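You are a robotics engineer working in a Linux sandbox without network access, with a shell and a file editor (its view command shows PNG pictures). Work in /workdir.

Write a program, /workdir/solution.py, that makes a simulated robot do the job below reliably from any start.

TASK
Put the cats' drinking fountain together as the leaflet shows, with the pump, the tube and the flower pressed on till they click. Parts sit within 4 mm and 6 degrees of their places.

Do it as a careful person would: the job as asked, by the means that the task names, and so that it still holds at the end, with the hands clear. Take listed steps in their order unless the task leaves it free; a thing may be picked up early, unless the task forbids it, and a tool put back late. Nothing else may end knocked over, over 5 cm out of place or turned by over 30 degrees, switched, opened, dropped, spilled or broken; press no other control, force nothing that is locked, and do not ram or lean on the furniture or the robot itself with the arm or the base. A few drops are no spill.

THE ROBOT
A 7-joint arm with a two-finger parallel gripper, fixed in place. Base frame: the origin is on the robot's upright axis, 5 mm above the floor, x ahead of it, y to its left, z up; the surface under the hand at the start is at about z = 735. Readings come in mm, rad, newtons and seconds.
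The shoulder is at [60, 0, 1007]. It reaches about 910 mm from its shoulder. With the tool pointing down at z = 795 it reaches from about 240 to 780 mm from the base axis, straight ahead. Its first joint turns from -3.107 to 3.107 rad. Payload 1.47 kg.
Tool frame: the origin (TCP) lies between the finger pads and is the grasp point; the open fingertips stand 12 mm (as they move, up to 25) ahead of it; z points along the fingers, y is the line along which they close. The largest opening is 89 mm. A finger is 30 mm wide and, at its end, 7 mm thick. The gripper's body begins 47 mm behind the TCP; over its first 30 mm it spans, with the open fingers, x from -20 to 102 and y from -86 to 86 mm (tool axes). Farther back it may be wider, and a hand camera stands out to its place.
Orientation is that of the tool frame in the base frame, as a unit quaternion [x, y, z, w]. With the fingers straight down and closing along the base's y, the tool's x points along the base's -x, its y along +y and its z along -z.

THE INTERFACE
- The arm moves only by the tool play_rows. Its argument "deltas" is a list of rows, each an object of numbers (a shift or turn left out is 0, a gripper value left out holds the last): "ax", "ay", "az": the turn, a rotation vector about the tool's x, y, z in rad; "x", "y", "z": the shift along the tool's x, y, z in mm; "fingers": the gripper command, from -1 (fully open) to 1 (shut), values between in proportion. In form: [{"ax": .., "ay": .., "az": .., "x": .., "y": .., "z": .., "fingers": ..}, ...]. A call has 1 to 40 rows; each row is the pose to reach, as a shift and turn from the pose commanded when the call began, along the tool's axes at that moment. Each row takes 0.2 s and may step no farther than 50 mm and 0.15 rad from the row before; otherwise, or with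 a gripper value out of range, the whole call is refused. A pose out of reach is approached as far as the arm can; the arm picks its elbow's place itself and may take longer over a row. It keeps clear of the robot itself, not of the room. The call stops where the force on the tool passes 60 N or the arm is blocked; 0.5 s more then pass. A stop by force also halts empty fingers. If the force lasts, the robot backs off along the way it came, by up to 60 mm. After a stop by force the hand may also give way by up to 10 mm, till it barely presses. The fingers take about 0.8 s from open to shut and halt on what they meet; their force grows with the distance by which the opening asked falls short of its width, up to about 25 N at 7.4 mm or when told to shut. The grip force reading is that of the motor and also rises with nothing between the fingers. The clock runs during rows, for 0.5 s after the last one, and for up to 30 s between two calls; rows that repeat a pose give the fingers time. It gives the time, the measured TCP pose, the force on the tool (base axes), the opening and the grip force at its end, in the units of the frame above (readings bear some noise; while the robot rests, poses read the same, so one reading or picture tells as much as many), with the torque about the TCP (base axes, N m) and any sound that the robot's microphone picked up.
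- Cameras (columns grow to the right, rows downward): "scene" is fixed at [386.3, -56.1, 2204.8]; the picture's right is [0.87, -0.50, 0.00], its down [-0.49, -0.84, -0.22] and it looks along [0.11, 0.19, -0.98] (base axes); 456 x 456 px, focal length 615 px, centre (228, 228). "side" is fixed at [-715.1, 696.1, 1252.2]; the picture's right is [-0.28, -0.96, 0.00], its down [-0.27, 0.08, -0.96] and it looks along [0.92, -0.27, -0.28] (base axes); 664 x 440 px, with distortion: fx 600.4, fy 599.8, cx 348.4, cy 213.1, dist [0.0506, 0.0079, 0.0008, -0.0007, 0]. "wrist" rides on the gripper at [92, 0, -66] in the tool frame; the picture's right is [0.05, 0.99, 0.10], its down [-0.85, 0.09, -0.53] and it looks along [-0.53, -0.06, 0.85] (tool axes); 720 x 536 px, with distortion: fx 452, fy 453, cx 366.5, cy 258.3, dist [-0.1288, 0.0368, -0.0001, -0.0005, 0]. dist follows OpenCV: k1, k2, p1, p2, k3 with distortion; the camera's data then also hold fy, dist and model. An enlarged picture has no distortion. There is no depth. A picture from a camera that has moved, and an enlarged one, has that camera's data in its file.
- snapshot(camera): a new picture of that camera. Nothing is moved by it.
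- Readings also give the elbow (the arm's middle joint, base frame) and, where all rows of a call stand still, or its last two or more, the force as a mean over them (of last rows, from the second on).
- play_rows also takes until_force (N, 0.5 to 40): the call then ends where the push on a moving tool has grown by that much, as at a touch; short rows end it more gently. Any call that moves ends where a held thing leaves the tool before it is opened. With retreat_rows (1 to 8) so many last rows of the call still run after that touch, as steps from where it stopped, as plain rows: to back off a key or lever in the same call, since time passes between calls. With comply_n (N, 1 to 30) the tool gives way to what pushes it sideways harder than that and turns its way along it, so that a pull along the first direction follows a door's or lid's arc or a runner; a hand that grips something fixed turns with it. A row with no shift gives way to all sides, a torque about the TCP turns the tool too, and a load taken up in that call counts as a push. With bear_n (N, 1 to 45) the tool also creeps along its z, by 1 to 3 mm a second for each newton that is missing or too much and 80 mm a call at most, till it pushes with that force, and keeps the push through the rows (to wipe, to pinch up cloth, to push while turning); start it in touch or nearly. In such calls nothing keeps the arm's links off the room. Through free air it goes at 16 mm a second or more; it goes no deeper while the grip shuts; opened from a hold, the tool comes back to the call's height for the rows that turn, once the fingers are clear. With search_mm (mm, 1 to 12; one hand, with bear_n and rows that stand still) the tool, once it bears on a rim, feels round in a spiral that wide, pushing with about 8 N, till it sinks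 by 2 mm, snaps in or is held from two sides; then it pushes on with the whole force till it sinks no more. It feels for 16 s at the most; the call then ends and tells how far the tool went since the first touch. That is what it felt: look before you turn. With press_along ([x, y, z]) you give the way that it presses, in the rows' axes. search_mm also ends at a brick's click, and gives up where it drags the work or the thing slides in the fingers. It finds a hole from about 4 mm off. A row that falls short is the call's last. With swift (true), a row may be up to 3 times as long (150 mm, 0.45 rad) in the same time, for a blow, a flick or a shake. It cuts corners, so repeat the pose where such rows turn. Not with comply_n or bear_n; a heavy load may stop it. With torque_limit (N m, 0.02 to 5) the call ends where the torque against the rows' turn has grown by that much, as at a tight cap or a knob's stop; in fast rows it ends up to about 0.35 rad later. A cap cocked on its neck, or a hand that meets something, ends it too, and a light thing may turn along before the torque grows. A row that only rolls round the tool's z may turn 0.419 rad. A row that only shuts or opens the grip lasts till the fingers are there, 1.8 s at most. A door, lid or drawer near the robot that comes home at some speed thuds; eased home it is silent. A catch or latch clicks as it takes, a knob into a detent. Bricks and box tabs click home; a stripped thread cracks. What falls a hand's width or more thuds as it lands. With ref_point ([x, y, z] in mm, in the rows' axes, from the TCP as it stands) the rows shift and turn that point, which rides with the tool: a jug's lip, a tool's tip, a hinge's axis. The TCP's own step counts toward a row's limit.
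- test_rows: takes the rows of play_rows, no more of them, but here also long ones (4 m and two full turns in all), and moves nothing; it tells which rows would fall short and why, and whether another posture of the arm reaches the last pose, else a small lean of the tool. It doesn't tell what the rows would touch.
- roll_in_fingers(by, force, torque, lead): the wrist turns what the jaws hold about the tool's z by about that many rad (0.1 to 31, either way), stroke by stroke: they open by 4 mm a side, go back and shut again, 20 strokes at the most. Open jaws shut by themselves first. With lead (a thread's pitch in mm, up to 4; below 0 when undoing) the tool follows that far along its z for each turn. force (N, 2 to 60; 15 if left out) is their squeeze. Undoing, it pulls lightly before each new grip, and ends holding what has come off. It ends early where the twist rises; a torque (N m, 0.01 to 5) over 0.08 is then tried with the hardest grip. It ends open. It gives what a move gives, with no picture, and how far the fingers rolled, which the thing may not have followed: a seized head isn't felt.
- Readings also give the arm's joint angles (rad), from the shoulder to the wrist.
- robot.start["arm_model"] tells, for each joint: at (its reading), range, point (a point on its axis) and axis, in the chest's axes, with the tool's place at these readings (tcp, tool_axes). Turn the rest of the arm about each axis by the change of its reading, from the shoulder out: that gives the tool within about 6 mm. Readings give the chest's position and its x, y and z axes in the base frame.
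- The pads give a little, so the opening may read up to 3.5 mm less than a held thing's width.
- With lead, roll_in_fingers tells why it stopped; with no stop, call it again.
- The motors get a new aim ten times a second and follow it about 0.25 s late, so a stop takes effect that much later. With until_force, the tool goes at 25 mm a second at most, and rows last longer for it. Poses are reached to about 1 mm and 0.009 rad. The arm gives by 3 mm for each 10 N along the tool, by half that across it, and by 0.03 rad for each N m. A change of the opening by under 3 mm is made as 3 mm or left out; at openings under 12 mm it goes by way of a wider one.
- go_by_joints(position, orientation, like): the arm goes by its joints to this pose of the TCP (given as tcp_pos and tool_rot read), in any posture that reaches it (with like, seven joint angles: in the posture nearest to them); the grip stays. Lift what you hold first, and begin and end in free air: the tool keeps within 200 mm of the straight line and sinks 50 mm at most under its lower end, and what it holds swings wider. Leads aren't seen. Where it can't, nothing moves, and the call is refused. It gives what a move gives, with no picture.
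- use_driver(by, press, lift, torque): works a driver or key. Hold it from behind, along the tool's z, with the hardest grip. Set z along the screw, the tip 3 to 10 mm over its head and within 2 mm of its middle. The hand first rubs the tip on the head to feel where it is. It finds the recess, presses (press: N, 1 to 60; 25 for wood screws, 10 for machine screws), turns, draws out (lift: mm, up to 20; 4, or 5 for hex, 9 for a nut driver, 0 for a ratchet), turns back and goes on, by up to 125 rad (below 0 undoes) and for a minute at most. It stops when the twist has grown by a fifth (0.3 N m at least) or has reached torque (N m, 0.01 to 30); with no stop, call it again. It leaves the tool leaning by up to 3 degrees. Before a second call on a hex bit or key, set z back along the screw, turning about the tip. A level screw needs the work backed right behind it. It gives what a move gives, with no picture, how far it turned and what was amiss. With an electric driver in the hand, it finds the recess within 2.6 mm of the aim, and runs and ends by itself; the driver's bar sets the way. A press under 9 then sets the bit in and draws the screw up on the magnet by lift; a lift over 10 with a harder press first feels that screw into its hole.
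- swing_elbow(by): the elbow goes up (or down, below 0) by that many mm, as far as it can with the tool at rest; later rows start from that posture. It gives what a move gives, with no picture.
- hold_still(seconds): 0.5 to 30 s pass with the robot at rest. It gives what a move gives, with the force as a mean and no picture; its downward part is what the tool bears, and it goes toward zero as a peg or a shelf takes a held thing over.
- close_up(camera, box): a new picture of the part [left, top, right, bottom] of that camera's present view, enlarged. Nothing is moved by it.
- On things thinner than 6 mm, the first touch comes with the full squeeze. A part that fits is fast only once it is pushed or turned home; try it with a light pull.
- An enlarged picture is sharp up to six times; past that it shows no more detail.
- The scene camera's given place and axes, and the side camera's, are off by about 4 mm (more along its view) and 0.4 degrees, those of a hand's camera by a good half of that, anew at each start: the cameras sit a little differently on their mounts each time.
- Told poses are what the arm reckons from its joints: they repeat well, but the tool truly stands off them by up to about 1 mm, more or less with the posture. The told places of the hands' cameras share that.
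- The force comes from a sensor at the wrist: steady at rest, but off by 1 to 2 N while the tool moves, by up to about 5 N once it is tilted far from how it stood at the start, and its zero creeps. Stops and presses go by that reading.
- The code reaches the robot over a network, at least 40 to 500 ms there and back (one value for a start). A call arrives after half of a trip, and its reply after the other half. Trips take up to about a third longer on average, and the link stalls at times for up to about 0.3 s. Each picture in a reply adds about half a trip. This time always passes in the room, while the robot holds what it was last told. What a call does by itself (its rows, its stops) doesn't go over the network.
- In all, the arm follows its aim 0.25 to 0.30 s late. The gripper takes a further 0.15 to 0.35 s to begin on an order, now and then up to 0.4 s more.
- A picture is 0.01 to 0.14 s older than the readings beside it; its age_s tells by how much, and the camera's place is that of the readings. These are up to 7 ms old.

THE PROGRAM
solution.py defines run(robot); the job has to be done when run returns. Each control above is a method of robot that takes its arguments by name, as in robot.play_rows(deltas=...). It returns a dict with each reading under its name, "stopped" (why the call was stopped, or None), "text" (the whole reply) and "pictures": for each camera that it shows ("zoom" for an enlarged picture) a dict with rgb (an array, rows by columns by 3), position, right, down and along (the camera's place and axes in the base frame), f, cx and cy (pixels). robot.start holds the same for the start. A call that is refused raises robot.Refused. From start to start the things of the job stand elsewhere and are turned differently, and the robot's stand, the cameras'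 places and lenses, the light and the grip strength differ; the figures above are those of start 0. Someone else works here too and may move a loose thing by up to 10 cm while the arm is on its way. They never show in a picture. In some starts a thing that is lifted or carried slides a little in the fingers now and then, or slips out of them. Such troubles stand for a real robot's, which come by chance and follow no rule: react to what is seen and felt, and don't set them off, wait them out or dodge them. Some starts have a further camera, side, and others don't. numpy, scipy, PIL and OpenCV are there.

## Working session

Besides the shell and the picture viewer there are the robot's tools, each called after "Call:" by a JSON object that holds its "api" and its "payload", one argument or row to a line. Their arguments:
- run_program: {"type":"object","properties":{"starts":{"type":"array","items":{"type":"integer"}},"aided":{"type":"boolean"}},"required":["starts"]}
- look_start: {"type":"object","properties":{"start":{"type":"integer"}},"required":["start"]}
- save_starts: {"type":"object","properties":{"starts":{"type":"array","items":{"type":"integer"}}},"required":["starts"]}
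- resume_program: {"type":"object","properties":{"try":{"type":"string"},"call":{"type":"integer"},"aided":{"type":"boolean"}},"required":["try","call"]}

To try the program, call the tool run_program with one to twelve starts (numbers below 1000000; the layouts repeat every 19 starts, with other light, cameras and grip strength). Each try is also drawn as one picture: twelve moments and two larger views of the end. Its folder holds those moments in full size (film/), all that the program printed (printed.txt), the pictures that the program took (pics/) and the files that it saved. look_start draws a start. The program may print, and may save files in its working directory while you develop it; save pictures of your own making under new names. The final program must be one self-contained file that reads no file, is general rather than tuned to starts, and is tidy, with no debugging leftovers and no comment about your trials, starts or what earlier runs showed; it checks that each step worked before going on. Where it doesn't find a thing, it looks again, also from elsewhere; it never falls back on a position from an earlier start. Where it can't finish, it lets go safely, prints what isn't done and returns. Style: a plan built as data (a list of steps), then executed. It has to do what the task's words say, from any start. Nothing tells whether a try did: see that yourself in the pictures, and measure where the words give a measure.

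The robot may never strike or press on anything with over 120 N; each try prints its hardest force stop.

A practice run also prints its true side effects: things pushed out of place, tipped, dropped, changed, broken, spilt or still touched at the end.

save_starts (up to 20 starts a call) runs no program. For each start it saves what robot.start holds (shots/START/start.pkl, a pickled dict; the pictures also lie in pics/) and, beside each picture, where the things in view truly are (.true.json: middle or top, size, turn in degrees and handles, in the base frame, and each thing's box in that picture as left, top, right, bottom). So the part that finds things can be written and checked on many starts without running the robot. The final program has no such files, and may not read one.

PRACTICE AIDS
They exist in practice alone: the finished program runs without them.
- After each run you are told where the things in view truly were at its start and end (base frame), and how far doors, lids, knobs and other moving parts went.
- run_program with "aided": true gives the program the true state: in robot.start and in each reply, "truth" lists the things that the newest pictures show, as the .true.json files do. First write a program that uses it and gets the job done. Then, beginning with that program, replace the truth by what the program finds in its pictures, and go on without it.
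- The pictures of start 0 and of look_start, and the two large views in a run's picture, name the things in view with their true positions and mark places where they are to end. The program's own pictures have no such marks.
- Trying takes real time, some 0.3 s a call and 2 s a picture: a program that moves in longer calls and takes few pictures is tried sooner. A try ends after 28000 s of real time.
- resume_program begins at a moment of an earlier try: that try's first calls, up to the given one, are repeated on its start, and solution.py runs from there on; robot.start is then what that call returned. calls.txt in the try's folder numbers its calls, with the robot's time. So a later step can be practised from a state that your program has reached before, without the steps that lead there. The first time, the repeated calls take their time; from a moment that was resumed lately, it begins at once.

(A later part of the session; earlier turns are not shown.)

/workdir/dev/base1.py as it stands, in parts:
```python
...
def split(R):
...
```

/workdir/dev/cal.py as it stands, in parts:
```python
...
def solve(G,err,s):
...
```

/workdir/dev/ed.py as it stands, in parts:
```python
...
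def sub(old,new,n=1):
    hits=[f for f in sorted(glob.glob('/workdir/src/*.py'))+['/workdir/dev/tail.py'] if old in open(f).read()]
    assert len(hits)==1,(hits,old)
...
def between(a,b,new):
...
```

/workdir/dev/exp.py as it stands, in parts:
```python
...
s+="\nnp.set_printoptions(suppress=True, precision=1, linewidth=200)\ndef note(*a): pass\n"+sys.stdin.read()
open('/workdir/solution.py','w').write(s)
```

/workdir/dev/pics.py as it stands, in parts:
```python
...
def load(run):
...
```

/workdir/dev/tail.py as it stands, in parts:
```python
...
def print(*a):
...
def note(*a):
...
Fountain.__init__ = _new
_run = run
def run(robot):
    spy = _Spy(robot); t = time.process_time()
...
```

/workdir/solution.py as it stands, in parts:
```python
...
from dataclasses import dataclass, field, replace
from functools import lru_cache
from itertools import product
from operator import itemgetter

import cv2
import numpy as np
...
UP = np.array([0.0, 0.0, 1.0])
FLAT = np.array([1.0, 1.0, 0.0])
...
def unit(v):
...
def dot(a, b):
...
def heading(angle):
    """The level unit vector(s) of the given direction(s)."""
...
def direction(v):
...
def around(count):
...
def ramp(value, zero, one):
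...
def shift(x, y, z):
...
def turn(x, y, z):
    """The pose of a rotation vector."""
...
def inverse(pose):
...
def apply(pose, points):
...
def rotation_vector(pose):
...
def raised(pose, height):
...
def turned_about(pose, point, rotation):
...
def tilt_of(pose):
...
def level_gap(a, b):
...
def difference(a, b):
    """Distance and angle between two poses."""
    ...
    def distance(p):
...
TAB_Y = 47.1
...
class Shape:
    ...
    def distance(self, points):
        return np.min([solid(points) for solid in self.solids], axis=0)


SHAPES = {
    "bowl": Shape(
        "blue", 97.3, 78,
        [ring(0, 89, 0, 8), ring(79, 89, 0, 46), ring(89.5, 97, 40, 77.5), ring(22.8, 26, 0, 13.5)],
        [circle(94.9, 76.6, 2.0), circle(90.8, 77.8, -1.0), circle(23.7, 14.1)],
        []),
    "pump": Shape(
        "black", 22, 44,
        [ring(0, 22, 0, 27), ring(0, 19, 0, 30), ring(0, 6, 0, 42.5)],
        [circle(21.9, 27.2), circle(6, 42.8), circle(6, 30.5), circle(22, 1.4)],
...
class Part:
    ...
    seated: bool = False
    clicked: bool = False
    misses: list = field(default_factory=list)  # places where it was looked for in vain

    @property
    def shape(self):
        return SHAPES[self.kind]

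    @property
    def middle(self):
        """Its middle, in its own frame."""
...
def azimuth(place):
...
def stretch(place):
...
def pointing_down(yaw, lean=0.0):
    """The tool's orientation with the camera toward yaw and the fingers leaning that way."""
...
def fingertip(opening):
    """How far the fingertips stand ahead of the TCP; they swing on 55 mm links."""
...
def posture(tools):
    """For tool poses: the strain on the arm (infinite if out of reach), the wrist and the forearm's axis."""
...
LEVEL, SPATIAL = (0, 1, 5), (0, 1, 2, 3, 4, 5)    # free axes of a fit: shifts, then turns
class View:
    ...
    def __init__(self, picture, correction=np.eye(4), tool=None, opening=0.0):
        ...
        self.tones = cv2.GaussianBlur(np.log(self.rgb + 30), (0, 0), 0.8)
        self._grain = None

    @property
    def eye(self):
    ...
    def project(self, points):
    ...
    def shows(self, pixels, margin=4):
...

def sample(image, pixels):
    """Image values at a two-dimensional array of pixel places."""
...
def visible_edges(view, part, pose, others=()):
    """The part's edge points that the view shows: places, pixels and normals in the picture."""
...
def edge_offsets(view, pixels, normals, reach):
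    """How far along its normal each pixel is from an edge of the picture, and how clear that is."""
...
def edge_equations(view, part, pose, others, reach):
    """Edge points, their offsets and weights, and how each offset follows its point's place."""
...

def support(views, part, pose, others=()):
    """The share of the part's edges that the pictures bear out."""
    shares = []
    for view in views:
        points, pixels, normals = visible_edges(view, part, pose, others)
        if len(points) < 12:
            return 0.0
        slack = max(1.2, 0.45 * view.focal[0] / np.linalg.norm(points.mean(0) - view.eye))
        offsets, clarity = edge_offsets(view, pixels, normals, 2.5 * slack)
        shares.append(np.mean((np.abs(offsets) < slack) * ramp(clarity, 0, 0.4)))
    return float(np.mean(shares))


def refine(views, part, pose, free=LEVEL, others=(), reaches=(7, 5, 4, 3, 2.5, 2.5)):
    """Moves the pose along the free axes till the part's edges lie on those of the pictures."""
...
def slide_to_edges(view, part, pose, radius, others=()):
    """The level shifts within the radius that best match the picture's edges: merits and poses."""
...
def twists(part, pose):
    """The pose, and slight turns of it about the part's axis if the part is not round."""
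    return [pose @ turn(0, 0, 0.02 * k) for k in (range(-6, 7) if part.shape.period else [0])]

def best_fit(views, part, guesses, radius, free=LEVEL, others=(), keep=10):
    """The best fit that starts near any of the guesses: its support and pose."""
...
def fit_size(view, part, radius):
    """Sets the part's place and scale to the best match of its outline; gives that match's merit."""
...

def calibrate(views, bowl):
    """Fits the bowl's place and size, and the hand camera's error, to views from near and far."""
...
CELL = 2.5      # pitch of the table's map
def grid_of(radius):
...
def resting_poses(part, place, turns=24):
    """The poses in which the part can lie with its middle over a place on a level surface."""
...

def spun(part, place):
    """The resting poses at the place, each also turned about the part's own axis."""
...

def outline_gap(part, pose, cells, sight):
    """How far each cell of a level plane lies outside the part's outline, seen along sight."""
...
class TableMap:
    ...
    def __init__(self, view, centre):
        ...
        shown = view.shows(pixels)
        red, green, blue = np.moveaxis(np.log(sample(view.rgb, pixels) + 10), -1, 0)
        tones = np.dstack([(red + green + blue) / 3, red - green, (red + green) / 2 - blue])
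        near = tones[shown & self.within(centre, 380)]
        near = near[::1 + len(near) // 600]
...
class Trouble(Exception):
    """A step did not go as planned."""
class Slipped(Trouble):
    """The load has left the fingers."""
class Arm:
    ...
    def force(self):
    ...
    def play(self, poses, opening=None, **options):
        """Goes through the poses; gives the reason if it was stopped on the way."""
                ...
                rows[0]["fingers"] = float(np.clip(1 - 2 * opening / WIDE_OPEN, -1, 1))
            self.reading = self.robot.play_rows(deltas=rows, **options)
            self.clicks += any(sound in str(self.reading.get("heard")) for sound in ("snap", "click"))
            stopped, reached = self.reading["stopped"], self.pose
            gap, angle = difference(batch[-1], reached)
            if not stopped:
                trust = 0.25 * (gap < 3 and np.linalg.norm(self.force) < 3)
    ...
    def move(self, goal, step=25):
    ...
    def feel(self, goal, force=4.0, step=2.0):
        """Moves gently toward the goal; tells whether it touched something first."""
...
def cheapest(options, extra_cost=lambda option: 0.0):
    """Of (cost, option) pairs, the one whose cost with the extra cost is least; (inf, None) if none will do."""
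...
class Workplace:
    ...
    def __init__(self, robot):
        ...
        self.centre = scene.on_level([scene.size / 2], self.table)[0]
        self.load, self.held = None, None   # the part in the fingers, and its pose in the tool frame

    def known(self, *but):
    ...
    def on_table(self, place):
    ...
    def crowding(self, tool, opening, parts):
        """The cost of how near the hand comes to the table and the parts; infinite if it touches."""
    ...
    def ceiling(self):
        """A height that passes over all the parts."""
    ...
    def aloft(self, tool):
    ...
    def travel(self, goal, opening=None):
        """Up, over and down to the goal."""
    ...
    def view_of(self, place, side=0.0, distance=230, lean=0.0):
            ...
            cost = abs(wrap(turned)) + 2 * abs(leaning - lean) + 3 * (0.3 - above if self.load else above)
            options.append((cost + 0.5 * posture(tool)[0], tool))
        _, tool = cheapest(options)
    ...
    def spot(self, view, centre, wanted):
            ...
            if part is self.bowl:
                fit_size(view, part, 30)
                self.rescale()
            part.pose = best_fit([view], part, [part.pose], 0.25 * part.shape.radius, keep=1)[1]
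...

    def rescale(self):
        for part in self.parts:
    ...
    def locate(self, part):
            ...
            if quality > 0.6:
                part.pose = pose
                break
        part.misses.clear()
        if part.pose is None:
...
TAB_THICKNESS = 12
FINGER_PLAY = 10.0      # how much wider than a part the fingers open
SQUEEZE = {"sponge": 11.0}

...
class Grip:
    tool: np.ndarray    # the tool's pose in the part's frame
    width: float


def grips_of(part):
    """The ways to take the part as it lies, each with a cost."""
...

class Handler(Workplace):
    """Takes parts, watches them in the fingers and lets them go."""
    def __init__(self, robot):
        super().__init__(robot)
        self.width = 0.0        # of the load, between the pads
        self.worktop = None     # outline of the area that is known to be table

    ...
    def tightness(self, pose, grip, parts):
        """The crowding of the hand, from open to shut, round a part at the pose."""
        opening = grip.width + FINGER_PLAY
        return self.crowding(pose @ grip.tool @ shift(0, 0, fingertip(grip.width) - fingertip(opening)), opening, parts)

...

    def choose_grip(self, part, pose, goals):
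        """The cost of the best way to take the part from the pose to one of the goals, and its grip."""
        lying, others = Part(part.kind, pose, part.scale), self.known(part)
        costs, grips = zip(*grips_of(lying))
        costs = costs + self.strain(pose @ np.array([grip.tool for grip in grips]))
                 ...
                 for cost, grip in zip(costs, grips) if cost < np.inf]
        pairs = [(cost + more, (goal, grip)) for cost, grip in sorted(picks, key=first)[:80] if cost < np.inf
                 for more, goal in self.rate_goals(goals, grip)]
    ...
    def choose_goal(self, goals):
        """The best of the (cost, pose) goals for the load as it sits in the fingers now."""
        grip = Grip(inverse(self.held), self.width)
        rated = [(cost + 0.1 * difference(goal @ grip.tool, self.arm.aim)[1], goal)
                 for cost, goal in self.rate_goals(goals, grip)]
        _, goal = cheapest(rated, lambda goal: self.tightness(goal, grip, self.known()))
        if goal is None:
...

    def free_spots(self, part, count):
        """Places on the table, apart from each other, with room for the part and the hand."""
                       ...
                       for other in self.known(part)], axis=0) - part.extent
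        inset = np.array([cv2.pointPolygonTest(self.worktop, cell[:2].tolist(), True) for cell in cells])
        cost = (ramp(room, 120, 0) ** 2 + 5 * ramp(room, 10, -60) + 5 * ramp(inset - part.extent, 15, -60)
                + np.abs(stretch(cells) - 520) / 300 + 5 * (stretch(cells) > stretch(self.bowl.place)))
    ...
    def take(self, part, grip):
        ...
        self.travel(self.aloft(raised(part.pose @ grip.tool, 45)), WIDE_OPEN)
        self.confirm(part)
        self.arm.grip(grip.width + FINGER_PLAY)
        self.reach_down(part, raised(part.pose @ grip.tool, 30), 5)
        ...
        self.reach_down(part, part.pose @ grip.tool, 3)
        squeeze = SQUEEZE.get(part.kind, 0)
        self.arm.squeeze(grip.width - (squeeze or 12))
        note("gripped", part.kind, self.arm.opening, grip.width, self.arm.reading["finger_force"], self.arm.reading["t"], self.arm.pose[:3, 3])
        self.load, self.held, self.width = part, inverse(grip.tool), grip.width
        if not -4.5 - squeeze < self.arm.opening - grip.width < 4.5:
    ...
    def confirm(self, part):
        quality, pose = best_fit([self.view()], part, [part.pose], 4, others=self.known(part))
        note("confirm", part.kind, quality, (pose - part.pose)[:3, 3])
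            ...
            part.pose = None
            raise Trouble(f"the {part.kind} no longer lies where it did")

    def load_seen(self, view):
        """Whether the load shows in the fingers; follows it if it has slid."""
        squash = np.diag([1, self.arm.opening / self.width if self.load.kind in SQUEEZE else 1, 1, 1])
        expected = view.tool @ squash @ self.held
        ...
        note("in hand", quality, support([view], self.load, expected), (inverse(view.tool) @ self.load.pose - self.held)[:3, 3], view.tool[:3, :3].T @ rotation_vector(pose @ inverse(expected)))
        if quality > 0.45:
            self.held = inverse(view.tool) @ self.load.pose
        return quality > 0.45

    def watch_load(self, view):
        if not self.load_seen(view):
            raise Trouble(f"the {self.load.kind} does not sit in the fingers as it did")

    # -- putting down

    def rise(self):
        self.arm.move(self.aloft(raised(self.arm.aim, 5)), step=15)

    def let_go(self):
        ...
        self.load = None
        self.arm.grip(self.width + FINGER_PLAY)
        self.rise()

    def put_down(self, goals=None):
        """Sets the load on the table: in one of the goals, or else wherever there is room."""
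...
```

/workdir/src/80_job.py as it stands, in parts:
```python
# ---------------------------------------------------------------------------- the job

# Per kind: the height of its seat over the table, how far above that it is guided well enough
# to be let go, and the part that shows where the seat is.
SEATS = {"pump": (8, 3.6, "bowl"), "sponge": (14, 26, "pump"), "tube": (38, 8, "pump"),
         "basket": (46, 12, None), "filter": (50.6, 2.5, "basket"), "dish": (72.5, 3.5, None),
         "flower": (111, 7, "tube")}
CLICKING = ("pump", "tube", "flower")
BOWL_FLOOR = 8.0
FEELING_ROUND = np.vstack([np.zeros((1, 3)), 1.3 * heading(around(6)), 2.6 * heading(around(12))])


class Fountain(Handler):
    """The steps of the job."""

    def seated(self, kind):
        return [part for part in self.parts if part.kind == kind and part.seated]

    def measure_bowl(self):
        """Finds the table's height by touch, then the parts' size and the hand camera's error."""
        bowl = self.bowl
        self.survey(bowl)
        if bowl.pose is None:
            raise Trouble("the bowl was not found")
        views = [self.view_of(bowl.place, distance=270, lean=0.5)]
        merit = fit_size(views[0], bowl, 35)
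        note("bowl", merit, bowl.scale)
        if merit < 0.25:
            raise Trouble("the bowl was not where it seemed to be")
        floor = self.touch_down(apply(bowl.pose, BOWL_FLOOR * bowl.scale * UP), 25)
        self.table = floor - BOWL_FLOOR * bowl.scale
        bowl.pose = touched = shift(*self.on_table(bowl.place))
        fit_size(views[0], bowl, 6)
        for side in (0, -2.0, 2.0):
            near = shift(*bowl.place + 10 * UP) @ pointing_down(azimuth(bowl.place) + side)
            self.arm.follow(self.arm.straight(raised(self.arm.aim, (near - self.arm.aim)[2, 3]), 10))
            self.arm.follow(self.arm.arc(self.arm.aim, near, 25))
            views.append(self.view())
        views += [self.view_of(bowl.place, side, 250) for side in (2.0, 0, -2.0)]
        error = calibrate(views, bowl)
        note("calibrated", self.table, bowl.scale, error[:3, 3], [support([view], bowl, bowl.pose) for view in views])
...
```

```bash
cd /workdir && cp -r src dev/src_018 && cd dev && python3 - <<'E'
from ed import *
sub("from functools import lru_cache","from functools import cached_property, lru_cache")
# ---- shapes
sub('''        return np.min([solid(points) for solid in self.solids], axis=0)
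''','''        return np.min([solid(points) for solid in self.solids], axis=0)

    @cached_property
    def core(self):
        """Points spread through its material."""
        points = np.random.default_rng(0).uniform([-1, -1, 0], 1, (8000, 3)) * [self.radius, self.radius, self.height]
        return points[self.distance(points) < -0.5][:150]

    @property
    def is_plate(self):
        return self.radius > 2 * self.height
''')
sub('''    clicked: bool = False
''','''    tints: np.ndarray = None    # samples of its colour
''')
sub('''    @property
    def top(self):''','''    @property
    def core(self):
        return apply(self.pose, self.scale * self.shape.core)

    @property
    def top(self):''')
# ---- vision
sub('''        self._grain = None

''','''
''')
between("    @property\n    def grain","def sample(",'''    @cached_property
    def grain(self):
        """Edge strength (0 to 1) times cosine and sine of twice the edge's direction."""
        soft = cv2.GaussianBlur(self.tones, (0, 0), 1.0)
        gx, gy = (cv2.Sobel(soft, cv2.CV_32F, k, 1 - k) / 8 for k in (1, 0))
        power = (gx * gx + gy * gy).mean(2) + 0.02 ** 2
        grain = np.dstack([(gx * gx - gy * gy).mean(2) / power, (2 * gx * gy).mean(2) / power])
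        return cv2.GaussianBlur(grain, (0, 0), 1.2)


def tints_of(rgb):
    """How light, how red and how warm colours are, on a logarithmic scale."""
    red, green, blue = np.moveaxis(np.log(rgb + 10), -1, 0)
    return np.stack([(red + green + blue) / 3, red - green, (red + green) / 2 - blue], axis=-1)


''')
sub('''        red, green, blue = np.moveaxis(np.log(sample(view.rgb, pixels) + 10), -1, 0)
        tones = np.dstack([(red + green + blue) / 3, red - green, (red + green) / 2 - blue])
''','''        tones = tints_of(sample(view.rgb, pixels))
''')
between("def support(","def refine(",'''def support(views, part, pose, others=()):
    """The share of the part's edges that the pictures bear out."""
    marks = []
    for view in views:
        points, pixels, normals = visible_edges(view, part, pose, others)
        if len(points):
            slack = max(1.2, 0.45 * view.focal[0] / np.linalg.norm(points.mean(0) - view.eye))
            offsets, clarity = edge_offsets(view, pixels, normals, 2.5 * slack)
            marks.extend((np.abs(offsets) < slack) * ramp(clarity, 0, 0.4))
    return float(np.sum(marks) / max(len(marks), 40 * len(views)))


''')
between("def calibrate(",None,'''def calibrate(sightings, error):
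    """Fits the hand camera's error and the parts' size and places to (part, views) pairs; gives that error."""
    newest = sightings[-1][0]
    spread = np.r_[1.0, [2.5] * 3, [0.004] * 3, [30, 30] * len(sightings)]
    total = np.r_[newest.scale, error[:3, 3], rotation_vector(error)]
    for doubt, reach in ((0.14, 7), (0.07, 6), (0, 5), (0, 4), (0, 3), (0, 2.5), (0, 2.5), (0, 2.5)):
        matrix, vector = np.diag(spread ** -2), np.zeros(len(spread))
        vector[1:7] = -total[1:] / spread[1:7] ** 2
        for index, (part, views) in enumerate(sightings):
            for view in views:
                seen = slide_to_edges(view, part, part.pose, doubt * part.shape.radius * (part is newest))[0][1]
                points, offsets, weights, slopes = edge_equations(view, part, seen, (), reach)
                weights = weights * 12 / max(len(weights), 120)
                axes = view.pose[:3, :3]
                jacobian = np.zeros((len(points), len(spread)))
                jacobian[:, :7] = np.c_[dot(slopes, points - seen[:3, 3]) / part.scale,
                                        -slopes @ axes, -np.cross(points - view.eye, slopes) @ axes]
                jacobian[:, 7 + 2 * index:9 + 2 * index] = slopes[:, :2]
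                matrix += jacobian.T * weights @ jacobian
                vector += jacobian.T @ (weights * (offsets + slopes @ (seen - part.pose)[:3, 3]))
        step = np.linalg.solve(matrix, vector)
        total += step[:7]
        error = shift(*total[1:4]) @ turn(*total[4:])
        for (part, views), moved in zip(sightings, step[7:].reshape(-1, 2)):
            part.pose, part.scale = shift(*moved, 0) @ part.pose, total[0]
            for view in views:
                view.pose = view.told @ error
    return error


''')
open('/workdir/src/45_hunt.py','w').write('''# ---------------------------------------------------------------------------- finding a part that lies anyhow


class Hunt:
    """Searches several views for a part in any pose, by scattering poses and keeping the best."""

    def __init__(self, views, part):
        self.views, self.part = views, part
        self.random = np.random.default_rng(0)
        edges = np.vstack(part.shape.edges)
        edges = edges[::len(edges) // 30]
        self.points, self.tangents = part.scale * edges[:, :3] - part.middle, edges[:, 3:6]
        self.walls = part.scale * np.reshape([(side * radius, height) for radius, low, high in part.shape.walls
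                                              for height in np.arange(low + 3, high, 7) for side in (-1, 1)], (-1, 2))
        self.core = part.scale * part.shape.core[:20] - part.middle
        self.likeness = [self.colour_likeness(view) for view in views]

    def colour_likeness(self, view):
        if self.part.tints is None:
            return np.zeros(view.rgb.shape[:2], np.float32)
        spread = self.part.tints.std(0) + [0.35, 0.05, 0.08]
        misfit = (tints_of(cv2.GaussianBlur(view.rgb, (0, 0), 1.5)) - np.median(self.part.tints, axis=0)) / spread
        return np.float32(1 / (1 + dot(misfit, misfit) ** 2 / 4))

    def merits(self, turns, places, grains):
        """For many poses at once, how well the pictures' edges and colours bear them out."""
        axes, back, places = turns[:, None, :, 2], turns.transpose(0, 2, 1), places[:, None]
        tangents = np.concatenate([self.tangents @ back, np.repeat(axes, len(self.walls), 1)], axis=1)
        merit = 0.0
        for view, grain, likeness in zip(self.views, grains, self.likeness):
            outlines = (self.walls[:, :1] * unit(np.cross(axes, view.eye - places))
                        + (self.walls[:, 1:] - self.part.middle[2]) * axes)
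            points = places + np.concatenate([self.points @ back, outlines], axis=1)
            pixels = view.project(points)
            tx, ty = np.moveaxis(unit(view.project(points + tangents) - pixels), -1, 0)
            cosine, sine = np.moveaxis(sample(grain, pixels), -1, 0)
            edge = ((cosine * (ty * ty - tx * tx) - sine * 2 * tx * ty) * view.shows(pixels)).mean(1)
            colour = sample(likeness, view.project(places + self.core @ back)).mean(1)
            merit = merit + (edge + 0.1) * (colour + 0.3)
        return merit

    def candidates(self, low, high):
        """The likeliest poses with the part's middle in the box from low to high."""
        count, size = 30000, max(self.part.shape.radius, self.part.shape.height / 2)
        places = self.random.uniform(low, high, (count, 3))
        turns = Rotation.from_quat(self.random.normal(size=(count, 4))).as_matrix()
        if self.part.shape.is_plate:
            angles = self.random.uniform(-1, 1, (count, 3)) * [np.pi, 0.5, 0.5]
            turns = Rotation.from_euler("zyx", angles).as_matrix()
        for blur, scatter, rounds, keep in ((6, 0, 0, 4000), (5, 7, 12, 800), (3, 4, 30, 150), (1, 2, 60, 40)):
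            grains = [cv2.GaussianBlur(view.grain, (0, 0), blur) for view in self.views]
            merit = self.merits(turns, places, grains)
            for _ in range(rounds):
                steps = scatter * self.random.normal(size=(2, len(places), 3)) * self.random.random((2, len(places), 1))
                tried = Rotation.from_rotvec(1.5 * steps[0] / size).as_matrix() @ turns, places + steps[1]
                gained = self.merits(*tried, grains)
                better = gained > merit
                turns[better], places[better], merit[better] = tried[0][better], tried[1][better], gained[better]
            order = np.argsort(-merit)
            bins = np.c_[places, size * turns[:, :, 2]][order] // 6
            order = order[np.sort(np.unique(bins, axis=0, return_index=True)[1])][:keep]
            turns, places = turns[order], places[order]
        return [shift(*place) @ turn(*Rotation.from_matrix(matrix).as_rotvec()) @ shift(*-self.part.middle)
                for matrix, place in zip(turns, places)]


''')
# ---- workplace
sub('''        self.load, self.held = None, None''','''        self.sightings = []                 # (part, views) pairs on which the hand camera is calibrated
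        self.load, self.held = None, None''')
sub('''            options.append((cost + 0.5 * posture(tool)[0], tool))''','''            cost += 2 * ramp(stretch(apply(tool, self.camera[:3, 3])), 780, 900)
            options.append((cost + 0.5 * posture(tool)[0], tool))''')
sub('''                fit_size(view, part, 30)
                self.rescale()''','''                fit_size(view, part, 30)
                self.rescale(part.scale)''')
between("    def rescale(self):",None,'''    def rescale(self, scale):
        for part in self.parts:
            part.scale = scale

    def calibrate_on(self, part, views):
        """Refines the hand camera's error and the parts' size on an upright part; tells whether its views agree."""
        sightings = [(replace(seen), its_views) for seen, its_views in self.sightings + [(part, views)]]
        error, fitted = calibrate(sightings, self.camera_error), sightings[-1][0]
        note("calibrated", self.table, "%.4f" % fitted.scale, error[:3, 3], [support([view], fitted, fitted.pose) for view in views])
        if min(support([view], fitted, fitted.pose) for view in views) < 0.45:
            return False
        self.sightings, self.camera_error, part.pose = sightings, error, fitted.pose
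        self.rescale(fitted.scale)
        return True

    def has_room(self, part, pose):
        """Whether the part could be at the pose without lying inside the table or another part."""
        core = replace(part, pose=pose).core
        return core[:, 2].min() > self.table - 2 and all(other.distance(core).min() > -2 for other in self.known(part))

    def find_lying(self, part, place):
        """Looks for the part at rest on the table near the place."""
        view = self.view_of(place + 15 * UP, distance=200 + 0.6 * part.shape.radius)
        quality, pose = best_fit([view], part, resting_poses(part, place, 90), 22, others=self.known())
        note("locate", part.kind, quality, pose[:3, 3], tilt_of(pose))
        if quality > 0.65 and self.has_room(part, pose):
            part.pose = pose
            part.tints = tints_of(sample(view.rgb, view.project(part.core[None]))[0])

    def find_anyhow(self, part, place):
        """Looks from three sides for the part in any pose near the place."""
        turned = 0.5 * len(part.misses)
        views = [self.view_of(place + 35 * UP, side + turned, 270 + 0.5 * part.shape.radius) for side in (-2.5, -0.5, 1.5)]
        guesses = Hunt(views, part).candidates(place - [95, 95, -8], place + [95, 95, self.ceiling() - self.table])
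        fits = [refine(views, part, guess, SPATIAL, self.known()) for guess in guesses]
        quality, pose = max(((support(views, part, pose, self.known()) * self.has_room(part, pose), pose)
                             for pose in fits), key=first)
        note("hunt", part.kind, quality, apply(pose, part.middle), np.degrees(tilt_of(pose)), "at", place)
        if quality > 0.55:
            upside_down = part.kind == "sponge" and pose[2, 2] < 0
            part.pose = pose @ turned_about(np.eye(4), part.middle, [np.pi * upside_down, 0, 0])

    def places_to_look(self, part):
        """Where the part was last, then where surveys show something like it, and the bowl."""
        if part.pose is not None:
            yield part.place
        for _ in range(2):
            self.survey(part)
            if part.pose is not None:
                yield part.place
            yield self.bowl.place

    def locate(self, part):
        """Finds a loose part's exact pose with the hand camera."""
        part.misses.clear()
        for place in map(self.on_table, self.places_to_look(part)):
            part.pose = None
            part.misses.append(place)
            for find in (self.find_lying, self.find_anyhow):
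                find(part, place)
                if part.pose is not None:
                    part.misses.clear()
                    return
        raise Trouble(f"the {part.kind} was not found")


''')
# ---- handling
between("def grips_of(part):","class Handler",'''def grips_of(part, awkward):
    """The ways to take the part as it lies, each with a cost; the awkward ones only on demand."""
    width, heights = GRIP_SPOTS[part.kind]
    axis, is_filter, spins = part.pose[:3, 2], part.kind == "filter", (0,)
    if abs(axis[2]) > 0.85 or part.shape.is_plate:
        frame = part.pose @ turn(np.pi * (axis[2] < 0), 0, 0)
        yaws, leans, pads = around(4 if is_filter else 24), (0, 0.22, 0.4, 0.55, 0.7), ((0, 6),)
        if awkward:
            leans, pads = leans + (-0.25, -0.5), pads + ((-8, 6), (8, 6))
    else:
        frame = turn(0, 0, direction(axis))
        yaws, leans = around(2), (0, 0.3, -0.3, 0.6, -0.6, 0.8, 0.95, 1.1)
        pads = ((0, 6), (-7, 6), (7, 6), (-8, 3), (8, 3), (-10, 3), (-11, 2))
        if awkward:
            spins = (0, -0.2, 0.2, -0.4, 0.4)
    for yaw, lean, spin, (rank, height), (offset, bite) in product(yaws, leans, spins, enumerate(heights), pads):
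        across = is_filter and abs(np.cos(yaw)) > 0.5
        held = part.scale * (TAB_THICKNESS if across else width)
        tool = turn(0, 0, spin) @ inverse(part.pose) @ frame @ pointing_down(yaw, lean)
        tool[:3, 3] = part.scale * np.array([0, TAB_Y * is_filter, height])
        cost = 0.3 * rank + 0.02 * abs(offset) + 0.05 * (6 - bite) + 0.5 * across + 2 * abs(spin)
        yield cost, Grip(tool @ shift(-offset, 0, bite - fingertip(held)), held, held + (6 if awkward else 10))


''')
sub("FINGER_PLAY = 10.0      # how much wider than a part the fingers open\n","")
sub('''    width: float

''','''    width: float        # of the part, between the pads
    opening: float      # of the fingers, before and after

''')
sub("        self.width = 0.0        # of the load, between the pads\n","        self.grip = None        # in which the load was taken\n        self.firm = 0.0         # the opening at which the fingers halted on it\n")
sub('''        opening = grip.width + FINGER_PLAY
        return self.crowding(pose @ grip.tool @ shift(0, 0, fingertip(grip.width) - fingertip(opening)), opening, parts)''','''        swing_out = shift(0, 0, fingertip(grip.width) - fingertip(grip.opening))
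        return self.crowding(pose @ grip.tool @ swing_out, grip.opening, parts)''')
sub("def choose_grip(self, part, pose, goals):","def choose_grip(self, part, pose, goals, awkward=False):")
sub("zip(*grips_of(lying))","zip(*grips_of(lying, awkward))")
sub("lying, others = Part(part.kind, pose, part.scale), self.known(part)","lying, others = replace(part, pose=pose), self.known(part)")
sub("sorted(picks, key=first)[:80] if","sorted(picks, key=first)[:400] if")
sub("grip = Grip(inverse(self.held), self.width)","grip = replace(self.grip, tool=inverse(self.held))")
sub("lambda goal: self.tightness(goal, grip, self.known()))","lambda goal: self.tightness(raised(goal, 5), grip, self.known()))")
sub('''        inset = np.array([cv2.pointPolygonTest(self.worktop, cell[:2].tolist(), True) for cell in cells])
''','''        inset = np.array([self.inset(cell) for cell in cells])
''')
sub('''    def free_spots(self''','''    def inset(self, place):
        return cv2.pointPolygonTest(self.worktop, place[:2].tolist(), True)

    def free_spots(self''')
between("        self.confirm(part)\n        self.arm.grip(grip.width + FINGER_PLAY)","        squeeze = SQUEEZE",'''        views = [self.confirm(part)]
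        self.arm.grip(grip.opening)
        self.reach_down(part, raised(part.pose @ grip.tool, 30), 5)
        views.append(self.confirm(part))
        if len(self.sightings) < 3 and tilt_of(part.pose) < 1e-3:
            self.calibrate_on(part, views)
        self.reach_down(part, part.pose @ grip.tool, 3)
''')
sub("self.load, self.held, self.width = part, inverse(grip.tool), grip.width","self.load, self.held, self.grip, self.firm = part, inverse(grip.tool), grip, self.arm.opening")
sub('''            raise Trouble(f"the {part.kind} no longer lies where it did")
''','''            raise Trouble(f"the {part.kind} no longer lies where it did")
        return view
''')
sub("        quality, pose = best_fit([self.view()], part, [part.pose], 4, others=self.known(part))","        view = self.view()\n        quality, pose = best_fit([view], part, [part.pose], 4, others=self.known(part))")
sub('''        part.pose = pose
        if quality < 0.45:
            self.rise()''','''        if quality > 0.45:
            part.pose = pose
        elif len(visible_edges(view, part, part.pose, self.known(part))[0]) > 40:
            self.rise()''')
sub("self.arm.opening / self.width if","self.arm.opening / self.grip.width if")
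between("    def watch_load","    # -- putting down",'''    def watch_load(self, view):
        if self.load_seen(view):
            return
        if self.arm.opening < self.firm - 1.5:
            raise Slipped(f"the {self.load.kind} is no longer in the fingers")
        raise Trouble(f"the {self.load.kind} does not sit in the fingers as it did")

''')
sub("self.arm.grip(self.width + FINGER_PLAY)","self.arm.grip(self.grip.opening)")
between("    def put_down(self",None,'''    def any_rests(self, part):
        """(cost, pose) goals for setting the part down somewhere, the more upright the better."""
        goals = []
        for (rank, spot), tilt in product(enumerate(self.free_spots(part, 2)), np.linspace(0, np.pi, 9)):
            tipped = turn(0, tilt, 0) @ shift(*-part.middle)
            tipped = raised(tipped, -replace(part, pose=tipped).core[:, 2].min())
            goals += [(0.3 * rank + 4 * tilt, shift(*spot) @ turn(0, 0, yaw) @ tipped @ turn(0, 0, spin))
                      for yaw, spin in product(around(8), around(1 if part.shape.is_plate else 12))]
        return goals

    def put_down(self, goals=()):
        """Sets the load on the table: in one of the goals, or else wherever there is room."""
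        self.rise()
        goals = [*goals, *((cost + 20, pose) for cost, pose in self.any_rests(self.load))]
        self.travel(self.aloft(self.choose_goal(goals) @ inverse(self.held)))
        self.load_seen(self.view())
        tool = self.choose_goal(goals) @ inverse(self.held)
        self.travel(self.aloft(tool))
        self.arm.feel(raised(tool, -6), force=3)
        self.let_go()

    def touch_down(self, places, doubt, way=np.zeros(3)):
        """Sets the shut fingertips on one of the places, with room to go the way; gives how much higher it was."""
        stances = [(0.3 * rank + (lean > 0), shift(*place) @ pointing_down(yaw, lean) @ shift(13.0 * (lean > 0), 0, -fingertip(0)))
                   for (rank, place), yaw, lean in product(enumerate(places), around(24), (0, 0.25, 0.5, 0.7))]
        costs, tools = map(np.array, zip(*stances))
        _, tool = cheapest(zip(costs + self.strain(tools) + self.strain(shift(*way) @ tools), tools),
                           lambda tool: self.crowding(raised(tool, 4), 0, self.known()))
        if tool is None:
            raise Trouble("the place to touch is out of reach")
        self.travel(self.aloft(raised(tool, doubt)), 0)
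        if self.arm.feel(raised(tool, doubt), step=5) or not self.arm.feel(raised(tool, -doubt), 3, step=1.5):
            self.rise()
            raise Trouble("the fingertips did not touch where they should")
        return (self.arm.pose - tool)[2, 3]

    def slide_aside(self, part):
        """Slides the part under the fingertips to where it has more room and is in easier reach."""
        def hindrance(way):
            place = part.place + way
            blocked = not all(self.has_room(part, shift(*share * way) @ part.pose) for share in (0.3, 0.6, 1, 1.15))
            room = min(other.distance(place + np.outer([0, 30, 60], UP)).min() for other in self.known(part))
            return (1000 * blocked + 2 * max(abs(stretch(place) - 500) - 150, 0) + 2 * max(75 - room, 0)
                    + 2 * max(20 - self.inset(place), 0) + 0.3 * np.linalg.norm(way))

        way = min((length * heading(yaw) for yaw in around(24) for length in (15, 30, 55, 90)), key=hindrance)
        cells = grid_of(4 * CELL).reshape(-1, 1, 3) * part.extent / (5 * CELL) + part.place * FLAT
        columns = cells + np.outer(np.arange(part.top, self.table, -1.0), UP)
        tops = [column[solid.argmax()] for column, solid in zip(columns, part.distance(columns) < 0) if solid.any()]
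        best = part.place + 0.5 * part.extent * part.shape.is_plate * unit(way)
        note("slide", part.kind, way)
        self.touch_down(sorted(tops, key=lambda top: np.linalg.norm((top - best) * FLAT))[:8], 10, way)
        self.arm.move(raised(self.arm.aim, -2.5))
        start = self.arm.pose
        self.arm.feel(shift(*way) @ self.arm.aim, force=10, step=5)
        part.pose = shift(*(self.arm.pose - start)[:3, 3] * FLAT) @ part.pose
        self.rise()

    def rearrange(self, part, goals):
        """Lays or slides the part elsewhere, so that from there it can be taken to a goal."""
        stages = [(self.choose_grip(part, pose, goals)[0] + 0.5 * rank, pose)
                  for rank, spot in enumerate(self.free_spots(part, 2)) for pose in resting_poses(part, spot, 12)]
        stages = [(cost, pose @ turn(0, 0, spin)) for cost, pose in stages if cost < np.inf
                  for spin in around(1 if part.kind == "filter" else 24)]
        for places, awkward in ((stages, False), (stages, True), (self.any_rests(part), True)):
            _, grip = self.choose_grip(part, part.pose, places, awkward)
            note("rearrange", part.kind, len(places), awkward, grip is not None)
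            if grip:
                self.take(part, grip)
                self.put_down(stages)
                return
        self.slide_aside(part)


''')
between("def spun(part","def outline_gap","")
open('/workdir/src/80_job.py','w').write('''# ---------------------------------------------------------------------------- the job


@dataclass
class Seat:
    height: float       # over the table
    guided: float       # how far above the seat a part may be let go
    guide: str = None   # the part that shows where the seat is, past the held one
    push: float = 5.0   # the force, in N, with which a part is lowered


SEATS = {"pump": Seat(8, 4, "bowl"), "sponge": Seat(14, 26, "pump", push=10), "tube": Seat(38, 8, "pump"),
         "basket": Seat(46, 12), "filter": Seat(50.6, 2.5, "basket"), "dish": Seat(72.5, 3.5),
         "flower": Seat(111, 7, "tube")}
CLICKING = ("pump", "tube", "flower")
CLICK_TRAVEL, HARDEST_PRESS = 2.0, 50.0
BOWL_FLOOR = 8.0
FEELING_ROUND = np.vstack([np.zeros((1, 3)), 1.3 * heading(around(6)), 2.6 * heading(around(6) + 0.5)])


class Fountain(Handler):
    """The steps of the job."""

    def __init__(self, robot):
        super().__init__(robot)
        self.clicks_explained = 0

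    def seated(self, kind):
        return [part for part in self.parts if part.kind == kind and part.seated]

    def is_over_bowl(self, part):
        return part.pose is not None and np.linalg.norm((part.place - self.bowl.place) * FLAT) < self.bowl.extent

    def measure_bowl(self):
        """Finds the table's height by touch, then the parts' size and the cameras' errors."""
        bowl = self.bowl
        self.survey(bowl)
        if bowl.pose is None or fit_size(self.view_of(bowl.place, distance=270, lean=0.5), bowl, 35) < 0.25:
            raise Trouble("the bowl was not found")
        self.table += self.touch_down([apply(bowl.pose, bowl.scale * (BOWL_FLOOR * UP + 52 * heading(azimuth(bowl.place) + side)))
                                       for side in (1.8, -1.8)], 25)
        bowl.pose = touched = shift(*self.on_table(bowl.place))
        views = [self.view_of(bowl.place, side, 250, lean) for side, lean in ((2.0, 0), (0, 0), (-2.0, 0), (0, 0.5))]
        fit_size(views[-1], bowl, 8)
        if level_gap(bowl.pose, touched) > 7 or not self.calibrate_on(bowl, views):
            raise Trouble("the views of the bowl do not agree")
        bowl.seated = True
        scene = self.scene_view()
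        self.scene_error = (bowl.pose - best_fit([scene], bowl, [bowl.pose], 35, keep=1)[1])[:3, 3]
        scene.pose = shift(*self.scene_error) @ scene.told
        self.spot(scene, self.centre, self.parts[1:])
        feet = np.vstack([apply(part.pose, part.hull)[:, :2] for part in self.known()])
        self.worktop = cv2.convexHull(np.float32(feet))

    def find_fountain(self):
        """Checks where the bowl stands and, if it was moved, follows with all that is in it."""
        top = (self.seated("dish") or [self.bowl])[0]
        rims = [top] + [replace(dish, pose=shift(*top.pose[:3, 3] + SEATS["dish"].height * dish.scale * UP))
                        for dish in self.known(top) if dish.kind == "dish" and self.is_over_bowl(dish)]
        for side in (0, 1.5, -1.5):
            view = self.view_of(top.place, side, 360, lean=0.25)
            for rim in rims:
                guesses = [shift(*cell) @ rim.pose for cell in grid_of(105)[::14, ::14].reshape(-1, 3)]
                quality, pose = best_fit([view], rim, guesses, 19)
                moved = shift(*(pose - rim.pose)[:3, 3])
                note("fountain", rim.kind, quality, moved[:3, 3])
                if quality > 0.45:
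                    for part in list(filter(self.is_over_bowl, self.known())):
                        part.pose = moved @ part.pose
                    return

    def seats_for(self, part):
        """The poses in which the part may be seated, each with a cost."""
        lift = SEATS[part.kind].height * part.scale * UP
        if part.kind == "filter":
            basket = self.seated("basket")[0].pose
            halves = [shift(*self.on_table(basket[:3, 3]) + lift) @ turn(0, 0, direction(basket[:, 0]) + yaw)
                      for yaw in around(2)]
            return [(0, half) for half in halves
                    if all(half[:3, 1] @ other.pose[:3, 1] < 0 for other in self.seated("filter"))]
        post = (self.seated("tube") or self.seated("pump") or [self.bowl])[0]
        place = self.on_table(post.place) + lift
        return [(np.sin(yaw) ** 2 * (part.kind == "basket"), shift(*place) @ turn(0, 0, azimuth(place) + yaw))
                for yaw in around(24)]

    def put_in(self, kind):
        """Takes a part of the kind and lowers it into its seat."""
        part = next(part for part in self.parts if part.kind == kind and not part.seated)
        if self.is_over_bowl(part) and self.sits_right(part):
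            return
        for _ in range(4):
            self.locate(part)
            if self.is_over_bowl(part) and self.sits_right(part):
                return
            _, grip = self.choose_grip(part, part.pose, self.seats_for(part))
            if grip:
                break
            self.rearrange(part, self.seats_for(part))
        else:
            raise Trouble(f"the {kind} does not lie so that it can be put in")
        note("grip", kind, _, grip.tool[:3, 3], "lean", np.pi - tilt_of(part.pose @ grip.tool), np.pi - tilt_of(grip.tool))
        self.take(part, grip)
        self.lower_into(part, self.line_up(part))
        self.let_go()
        if not self.sits_right(part):
            raise Trouble(f"the {kind} does not sit right")

    def line_up(self, part):
        """Checks where the seat is, brings the held part over it and checks that too; gives the seat."""
        for guide in self.seated(SEATS[part.kind].guide):
            seat = self.choose_goal(self.seats_for(part))
            camera_side = direction((seat @ inverse(self.held))[:, 0]) - azimuth(guide.place)
            view = self.view_of(guide.place, camera_side, 190)
            self.watch_load(view)
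            quality, pose = best_fit([view], guide, twists(guide, guide.pose), 3, others=self.known(guide) + [part], keep=20)
            note("guide", guide.kind, quality, (pose - guide.pose)[:3, 3], rotation_vector(pose @ inverse(guide.pose)))
            if quality < 0.45:
                raise Trouble("the bowl is not where it was")
            guide.pose = pose
        self.travel(self.aloft(self.choose_goal(self.seats_for(part)) @ inverse(self.held)))
        self.watch_load(self.view())
        seat = self.choose_goal(self.seats_for(part))
        self.travel(self.aloft(seat @ inverse(self.held)))
        return seat

    def lower_into(self, part, seat):
        """Lowers the held part, feeling round for the seat if it lands on an edge."""
        tool = seat @ inverse(self.held)
        for offset in FEELING_ROUND:
            goal = shift(*offset) @ tool
            self.arm.move(raised(goal, (self.arm.aim - goal)[2, 3]))
            self.arm.feel(raised(goal, -4), SEATS[part.kind].push)
            note("lowered", part.kind, offset, (self.arm.pose - tool)[:3, 3], self.arm.force, self.arm.clicks)
            if (self.arm.pose - tool)[2, 3] < SEATS[part.kind].guided * part.scale:
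                return
            self.arm.move(raised(self.arm.aim, 3))
        raise Trouble(f"the {part.kind} did not sink into its seat")

    def sits_right(self, part):
        """Looks from two sides whether the part sits in a seat, and notes it as seated if so."""
        seat = min((seat for _, seat in self.seats_for(part)), key=lambda seat: difference(seat, part.pose)[1])
        views = [self.view_of(apply(seat, part.middle), side, 200 + 0.5 * part.shape.radius) for side in (-1.4, 1.4)]
        landmark = replace(part, kind="filter's tab") if part.kind == "filter" else part
        guesses = twists(part, seat) + [raised(seat, 4)]
        quality, pose = best_fit(views, landmark, guesses, 4, SPATIAL, self.known(part), keep=20)
        levelled = shift(*apply(pose, part.middle)) @ turn(0, 0, direction(pose[:, 0])) @ shift(*-part.middle)
        proud = (levelled - seat)[2, 3]
        note("inspect", part.kind, quality, (levelled - seat)[:3, 3], tilt_of(pose))
        leeway = 2.5 + CLICK_TRAVEL * (part.kind in CLICKING and not part.seated)
        if quality < 0.5 or level_gap(levelled, seat) > 5 or proud > leeway or tilt_of(pose) > 0.08:
            return False
        part.pose, part.seated = raised(levelled, -proud), True
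        for post in self.seated("tube"):
            quality, pose = best_fit(views, post, [post.pose], 3, others=self.known(post))
            note("post", quality, (pose - post.pose)[:3, 3])
            if quality > 0.6:
                post.pose = pose
        return True

    def press_home(self, kind):
        """Presses on the part's top, harder and harder, till it clicks."""
        part = self.seated(kind)[0]
        if self.arm.clicks == self.clicks_explained:
            proud = self.touch_down([apply(part.pose, 2 * part.middle) + CLICK_TRAVEL * UP], 7) + CLICK_TRAVEL
            note("top", proud)
            for _ in range(20):
                if self.arm.clicks > self.clicks_explained or self.arm.force[2] > HARDEST_PRESS:
                    break
                self.arm.play([shift(*self.arm.force * FLAT / 8 - 2.5 * UP) @ self.arm.aim] * 2)
                note("  press", self.arm.force, self.arm.pose[2, 3], self.arm.aim[2, 3])
            self.rise()
            if self.arm.clicks == self.clicks_explained and proud > CLICK_TRAVEL / 2:
                raise Trouble(f"the {kind} did not click")
        if not self.sits_right(part):
            raise Trouble(f"the {kind} does not sit right after pressing")
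        self.clicks_explained = self.arm.clicks

    def recover(self, trouble):
        """After a step went wrong: frees the hand and checks where the bowl stands."""
        if self.load and isinstance(trouble, Slipped):
            self.let_go()
        self.rise()
        if self.bowl.seated:
            self.find_fountain()
        if self.load:
            self.put_down()

    def give_up(self, trouble):
        """Lets go of the load as gently as can be and withdraws."""
        with suppress(Trouble):
            self.recover(trouble)
        with suppress(Trouble):
            if self.load:
                self.arm.feel(raised(self.arm.aim, self.table - self.arm.aim[2, 3]), step=5)
                self.let_go()
            self.park()


@dataclass
class Step:
    goal: str
    action: Callable
    arguments: tuple = ()


PLAN = [
    Step("find the parts and measure the bowl", Fountain.measure_bowl),
    Step("set the pump in the bowl", Fountain.put_in, ("pump",)),
    Step("press the pump till it clicks", Fountain.press_home, ("pump",)),
    Step("slip the sponge over the pump", Fountain.put_in, ("sponge",)),
    Step("set the tube on the pump", Fountain.put_in, ("tube",)),
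    Step("press the tube till it clicks", Fountain.press_home, ("tube",)),
    Step("lower the basket over the tube", Fountain.put_in, ("basket",)),
    Step("lay the first filter in the basket", Fountain.put_in, ("filter",)),
    Step("lay the second filter in the basket", Fountain.put_in, ("filter",)),
    Step("lower the dish over the tube", Fountain.put_in, ("dish",)),
    Step("set the flower on the tube", Fountain.put_in, ("flower",)),
    Step("press the flower till it clicks", Fountain.press_home, ("flower",)),
    Step("take the hand away", Fountain.park),
]
ATTEMPTS = 8


def carry_out(step, fountain):
    """Tries the step till it works; gives the last trouble if it never does."""
    trouble = None
    for _ in range(ATTEMPTS):
        try:
            if trouble:
                fountain.recover(trouble)
            step.action(fountain, *step.arguments)
            return None
        except Trouble as error:
            trouble = error
            print("trouble:", trouble)
    return trouble


def run(robot):
    fountain = Fountain(robot)
    for index, step in enumerate(PLAN):
        trouble = carry_out(step, fountain)
        if trouble:
            fountain.give_up(trouble)
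            print("not done:", "; ".join(left.goal for left in PLAN[index:]))
            return
        print("done:", step.goal)
''')
sub("from operator import itemgetter\n","from operator import itemgetter\nfrom typing import Callable\n")
sub("range(-6, 7) if part.shape.period","range(-22, 23) if part.shape.period")
sub('''            self.reading = self.robot.play_rows(deltas=rows, **options)
''','''            try:
                self.reading = self.robot.play_rows(deltas=rows, **options)
            except self.robot.Refused as refusal:
                raise Trouble(f"a move was refused: {refusal}") from refusal
''')
# ---- dev saboteur
sub("_run = run\n",'''_lower = Fountain.lower_into
def _sab(self, part, seat):
    key = id(part)
    if part.kind in SABOTAGE and key not in _dropped:
        _dropped.add(key)
        rng = np.random.default_rng(int(abs(self.arm.pose[:3, 3]).sum() * 10) + SEED)
        off = rng.uniform(0, 85) * heading(rng.uniform(0, 6.28))
        self.arm.move(shift(*off) @ self.arm.aim); self.arm.grip(self.grip.opening); self.arm.play([self.arm.aim] * 5)
        print('SABOTAGE', part.kind, off.round())
        raise Slipped('sabotage')
    _lower(self, part, seat)
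_dropped = set()
Fountain.lower_into = _sab
_run = run
''')
E
cat > build.py <<'E'
import glob,sys,re
s=''.join(open(f).read() for f in sorted(glob.glob('/workdir/src/*.py')))
if 'final' in sys.argv: s=re.sub(r'(?m)^ *note\(.*\n','',s)
else: s+=open('/workdir/dev/tail.py').read()+'SABOTAGE=%r\nSEED=%s\n'%((sys.argv+[''])[1].split(','),(sys.argv+['0','0'])[2])
open('/workdir/solution.py','w').write(s); compile(s,'solution.py','exec'); print(len(s.split('\n')),'lines')
E
cd .. && python3 dev/build.py && python3 -m pyflakes solution.py 2>&1 | head
```

```text
1654 lines
python3.13: No module named pyflakes
```

Call:
{"api": "run_program", "payload": {
  "starts": [15],
  "aided": true
}}

```text
start 15: the program ran to its end; ended at 839 s after 456 calls; force stops 0; side effects: none; picture: runs/020_start15/film.png
truly, at the start (base frame, mm): fountain bowl middle [362.0, 567.0, 788.0], turned -41.0 degrees; sponge sleeve middle [144.0, 503.0, 761.0], turned -54.0 degrees; filter basket middle [610.0, 283.0, 763.0], turned -69.0 degrees; charcoal filter middle [4.0, 735.0, 762.0], turned -121.0 degrees; charcoal filter middle [496.0, 148.0, 762.0], turned 160.0 degrees; drinking dish middle [235.0, 816.0, 765.0], turned -37.0 degrees; fountain pump middle [320.0, 362.0, 771.0], turned 30.0 degrees; riser tube middle [282.0, 672.0, 759.0], turned -150.0 degrees; flower spout middle [114.0, 604.0, 762.0], turned -67.0 degrees
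truly, at the end (base frame, mm): fountain bowl middle [334.0, 514.0, 788.0], turned -41.0 degrees; sponge sleeve middle [333.0, 514.0, 775.0], turned -92.0 degrees; filter basket middle [334.0, 515.0, 810.0], turned -118.0 degrees; charcoal filter middle [372.0, 495.0, 813.0], turned -118.0 degrees; charcoal filter middle [295.0, 537.0, 813.0], turned 62.0 degrees; drinking dish middle [334.0, 515.0, 839.0], turned -5.0 degrees; fountain pump middle [334.0, 514.0, 779.0], turned 122.0 degrees; riser tube middle [334.0, 514.0, 831.0], turned -9.0 degrees; flower spout middle [334.0, 514.0, 877.0], turned -72.0 degrees
trouble: the fingertips did not touch where they should
#90 t187.9 STOP stopped in row 1: the held thing left the tool; the commanded pose is now the measured one [143.3, 504.5, 774.0] 50.4
trouble: the sponge does not sit right
#330 t618.0 STOP stopped in row 4: the held thing left the tool; the commanded pose is now the measured one [479.7, 196.3, 832.7] 16.8
trouble: the part slipped out of the fingers
END seated 9 heard snap snap snap peak 42 N cpu 88
```

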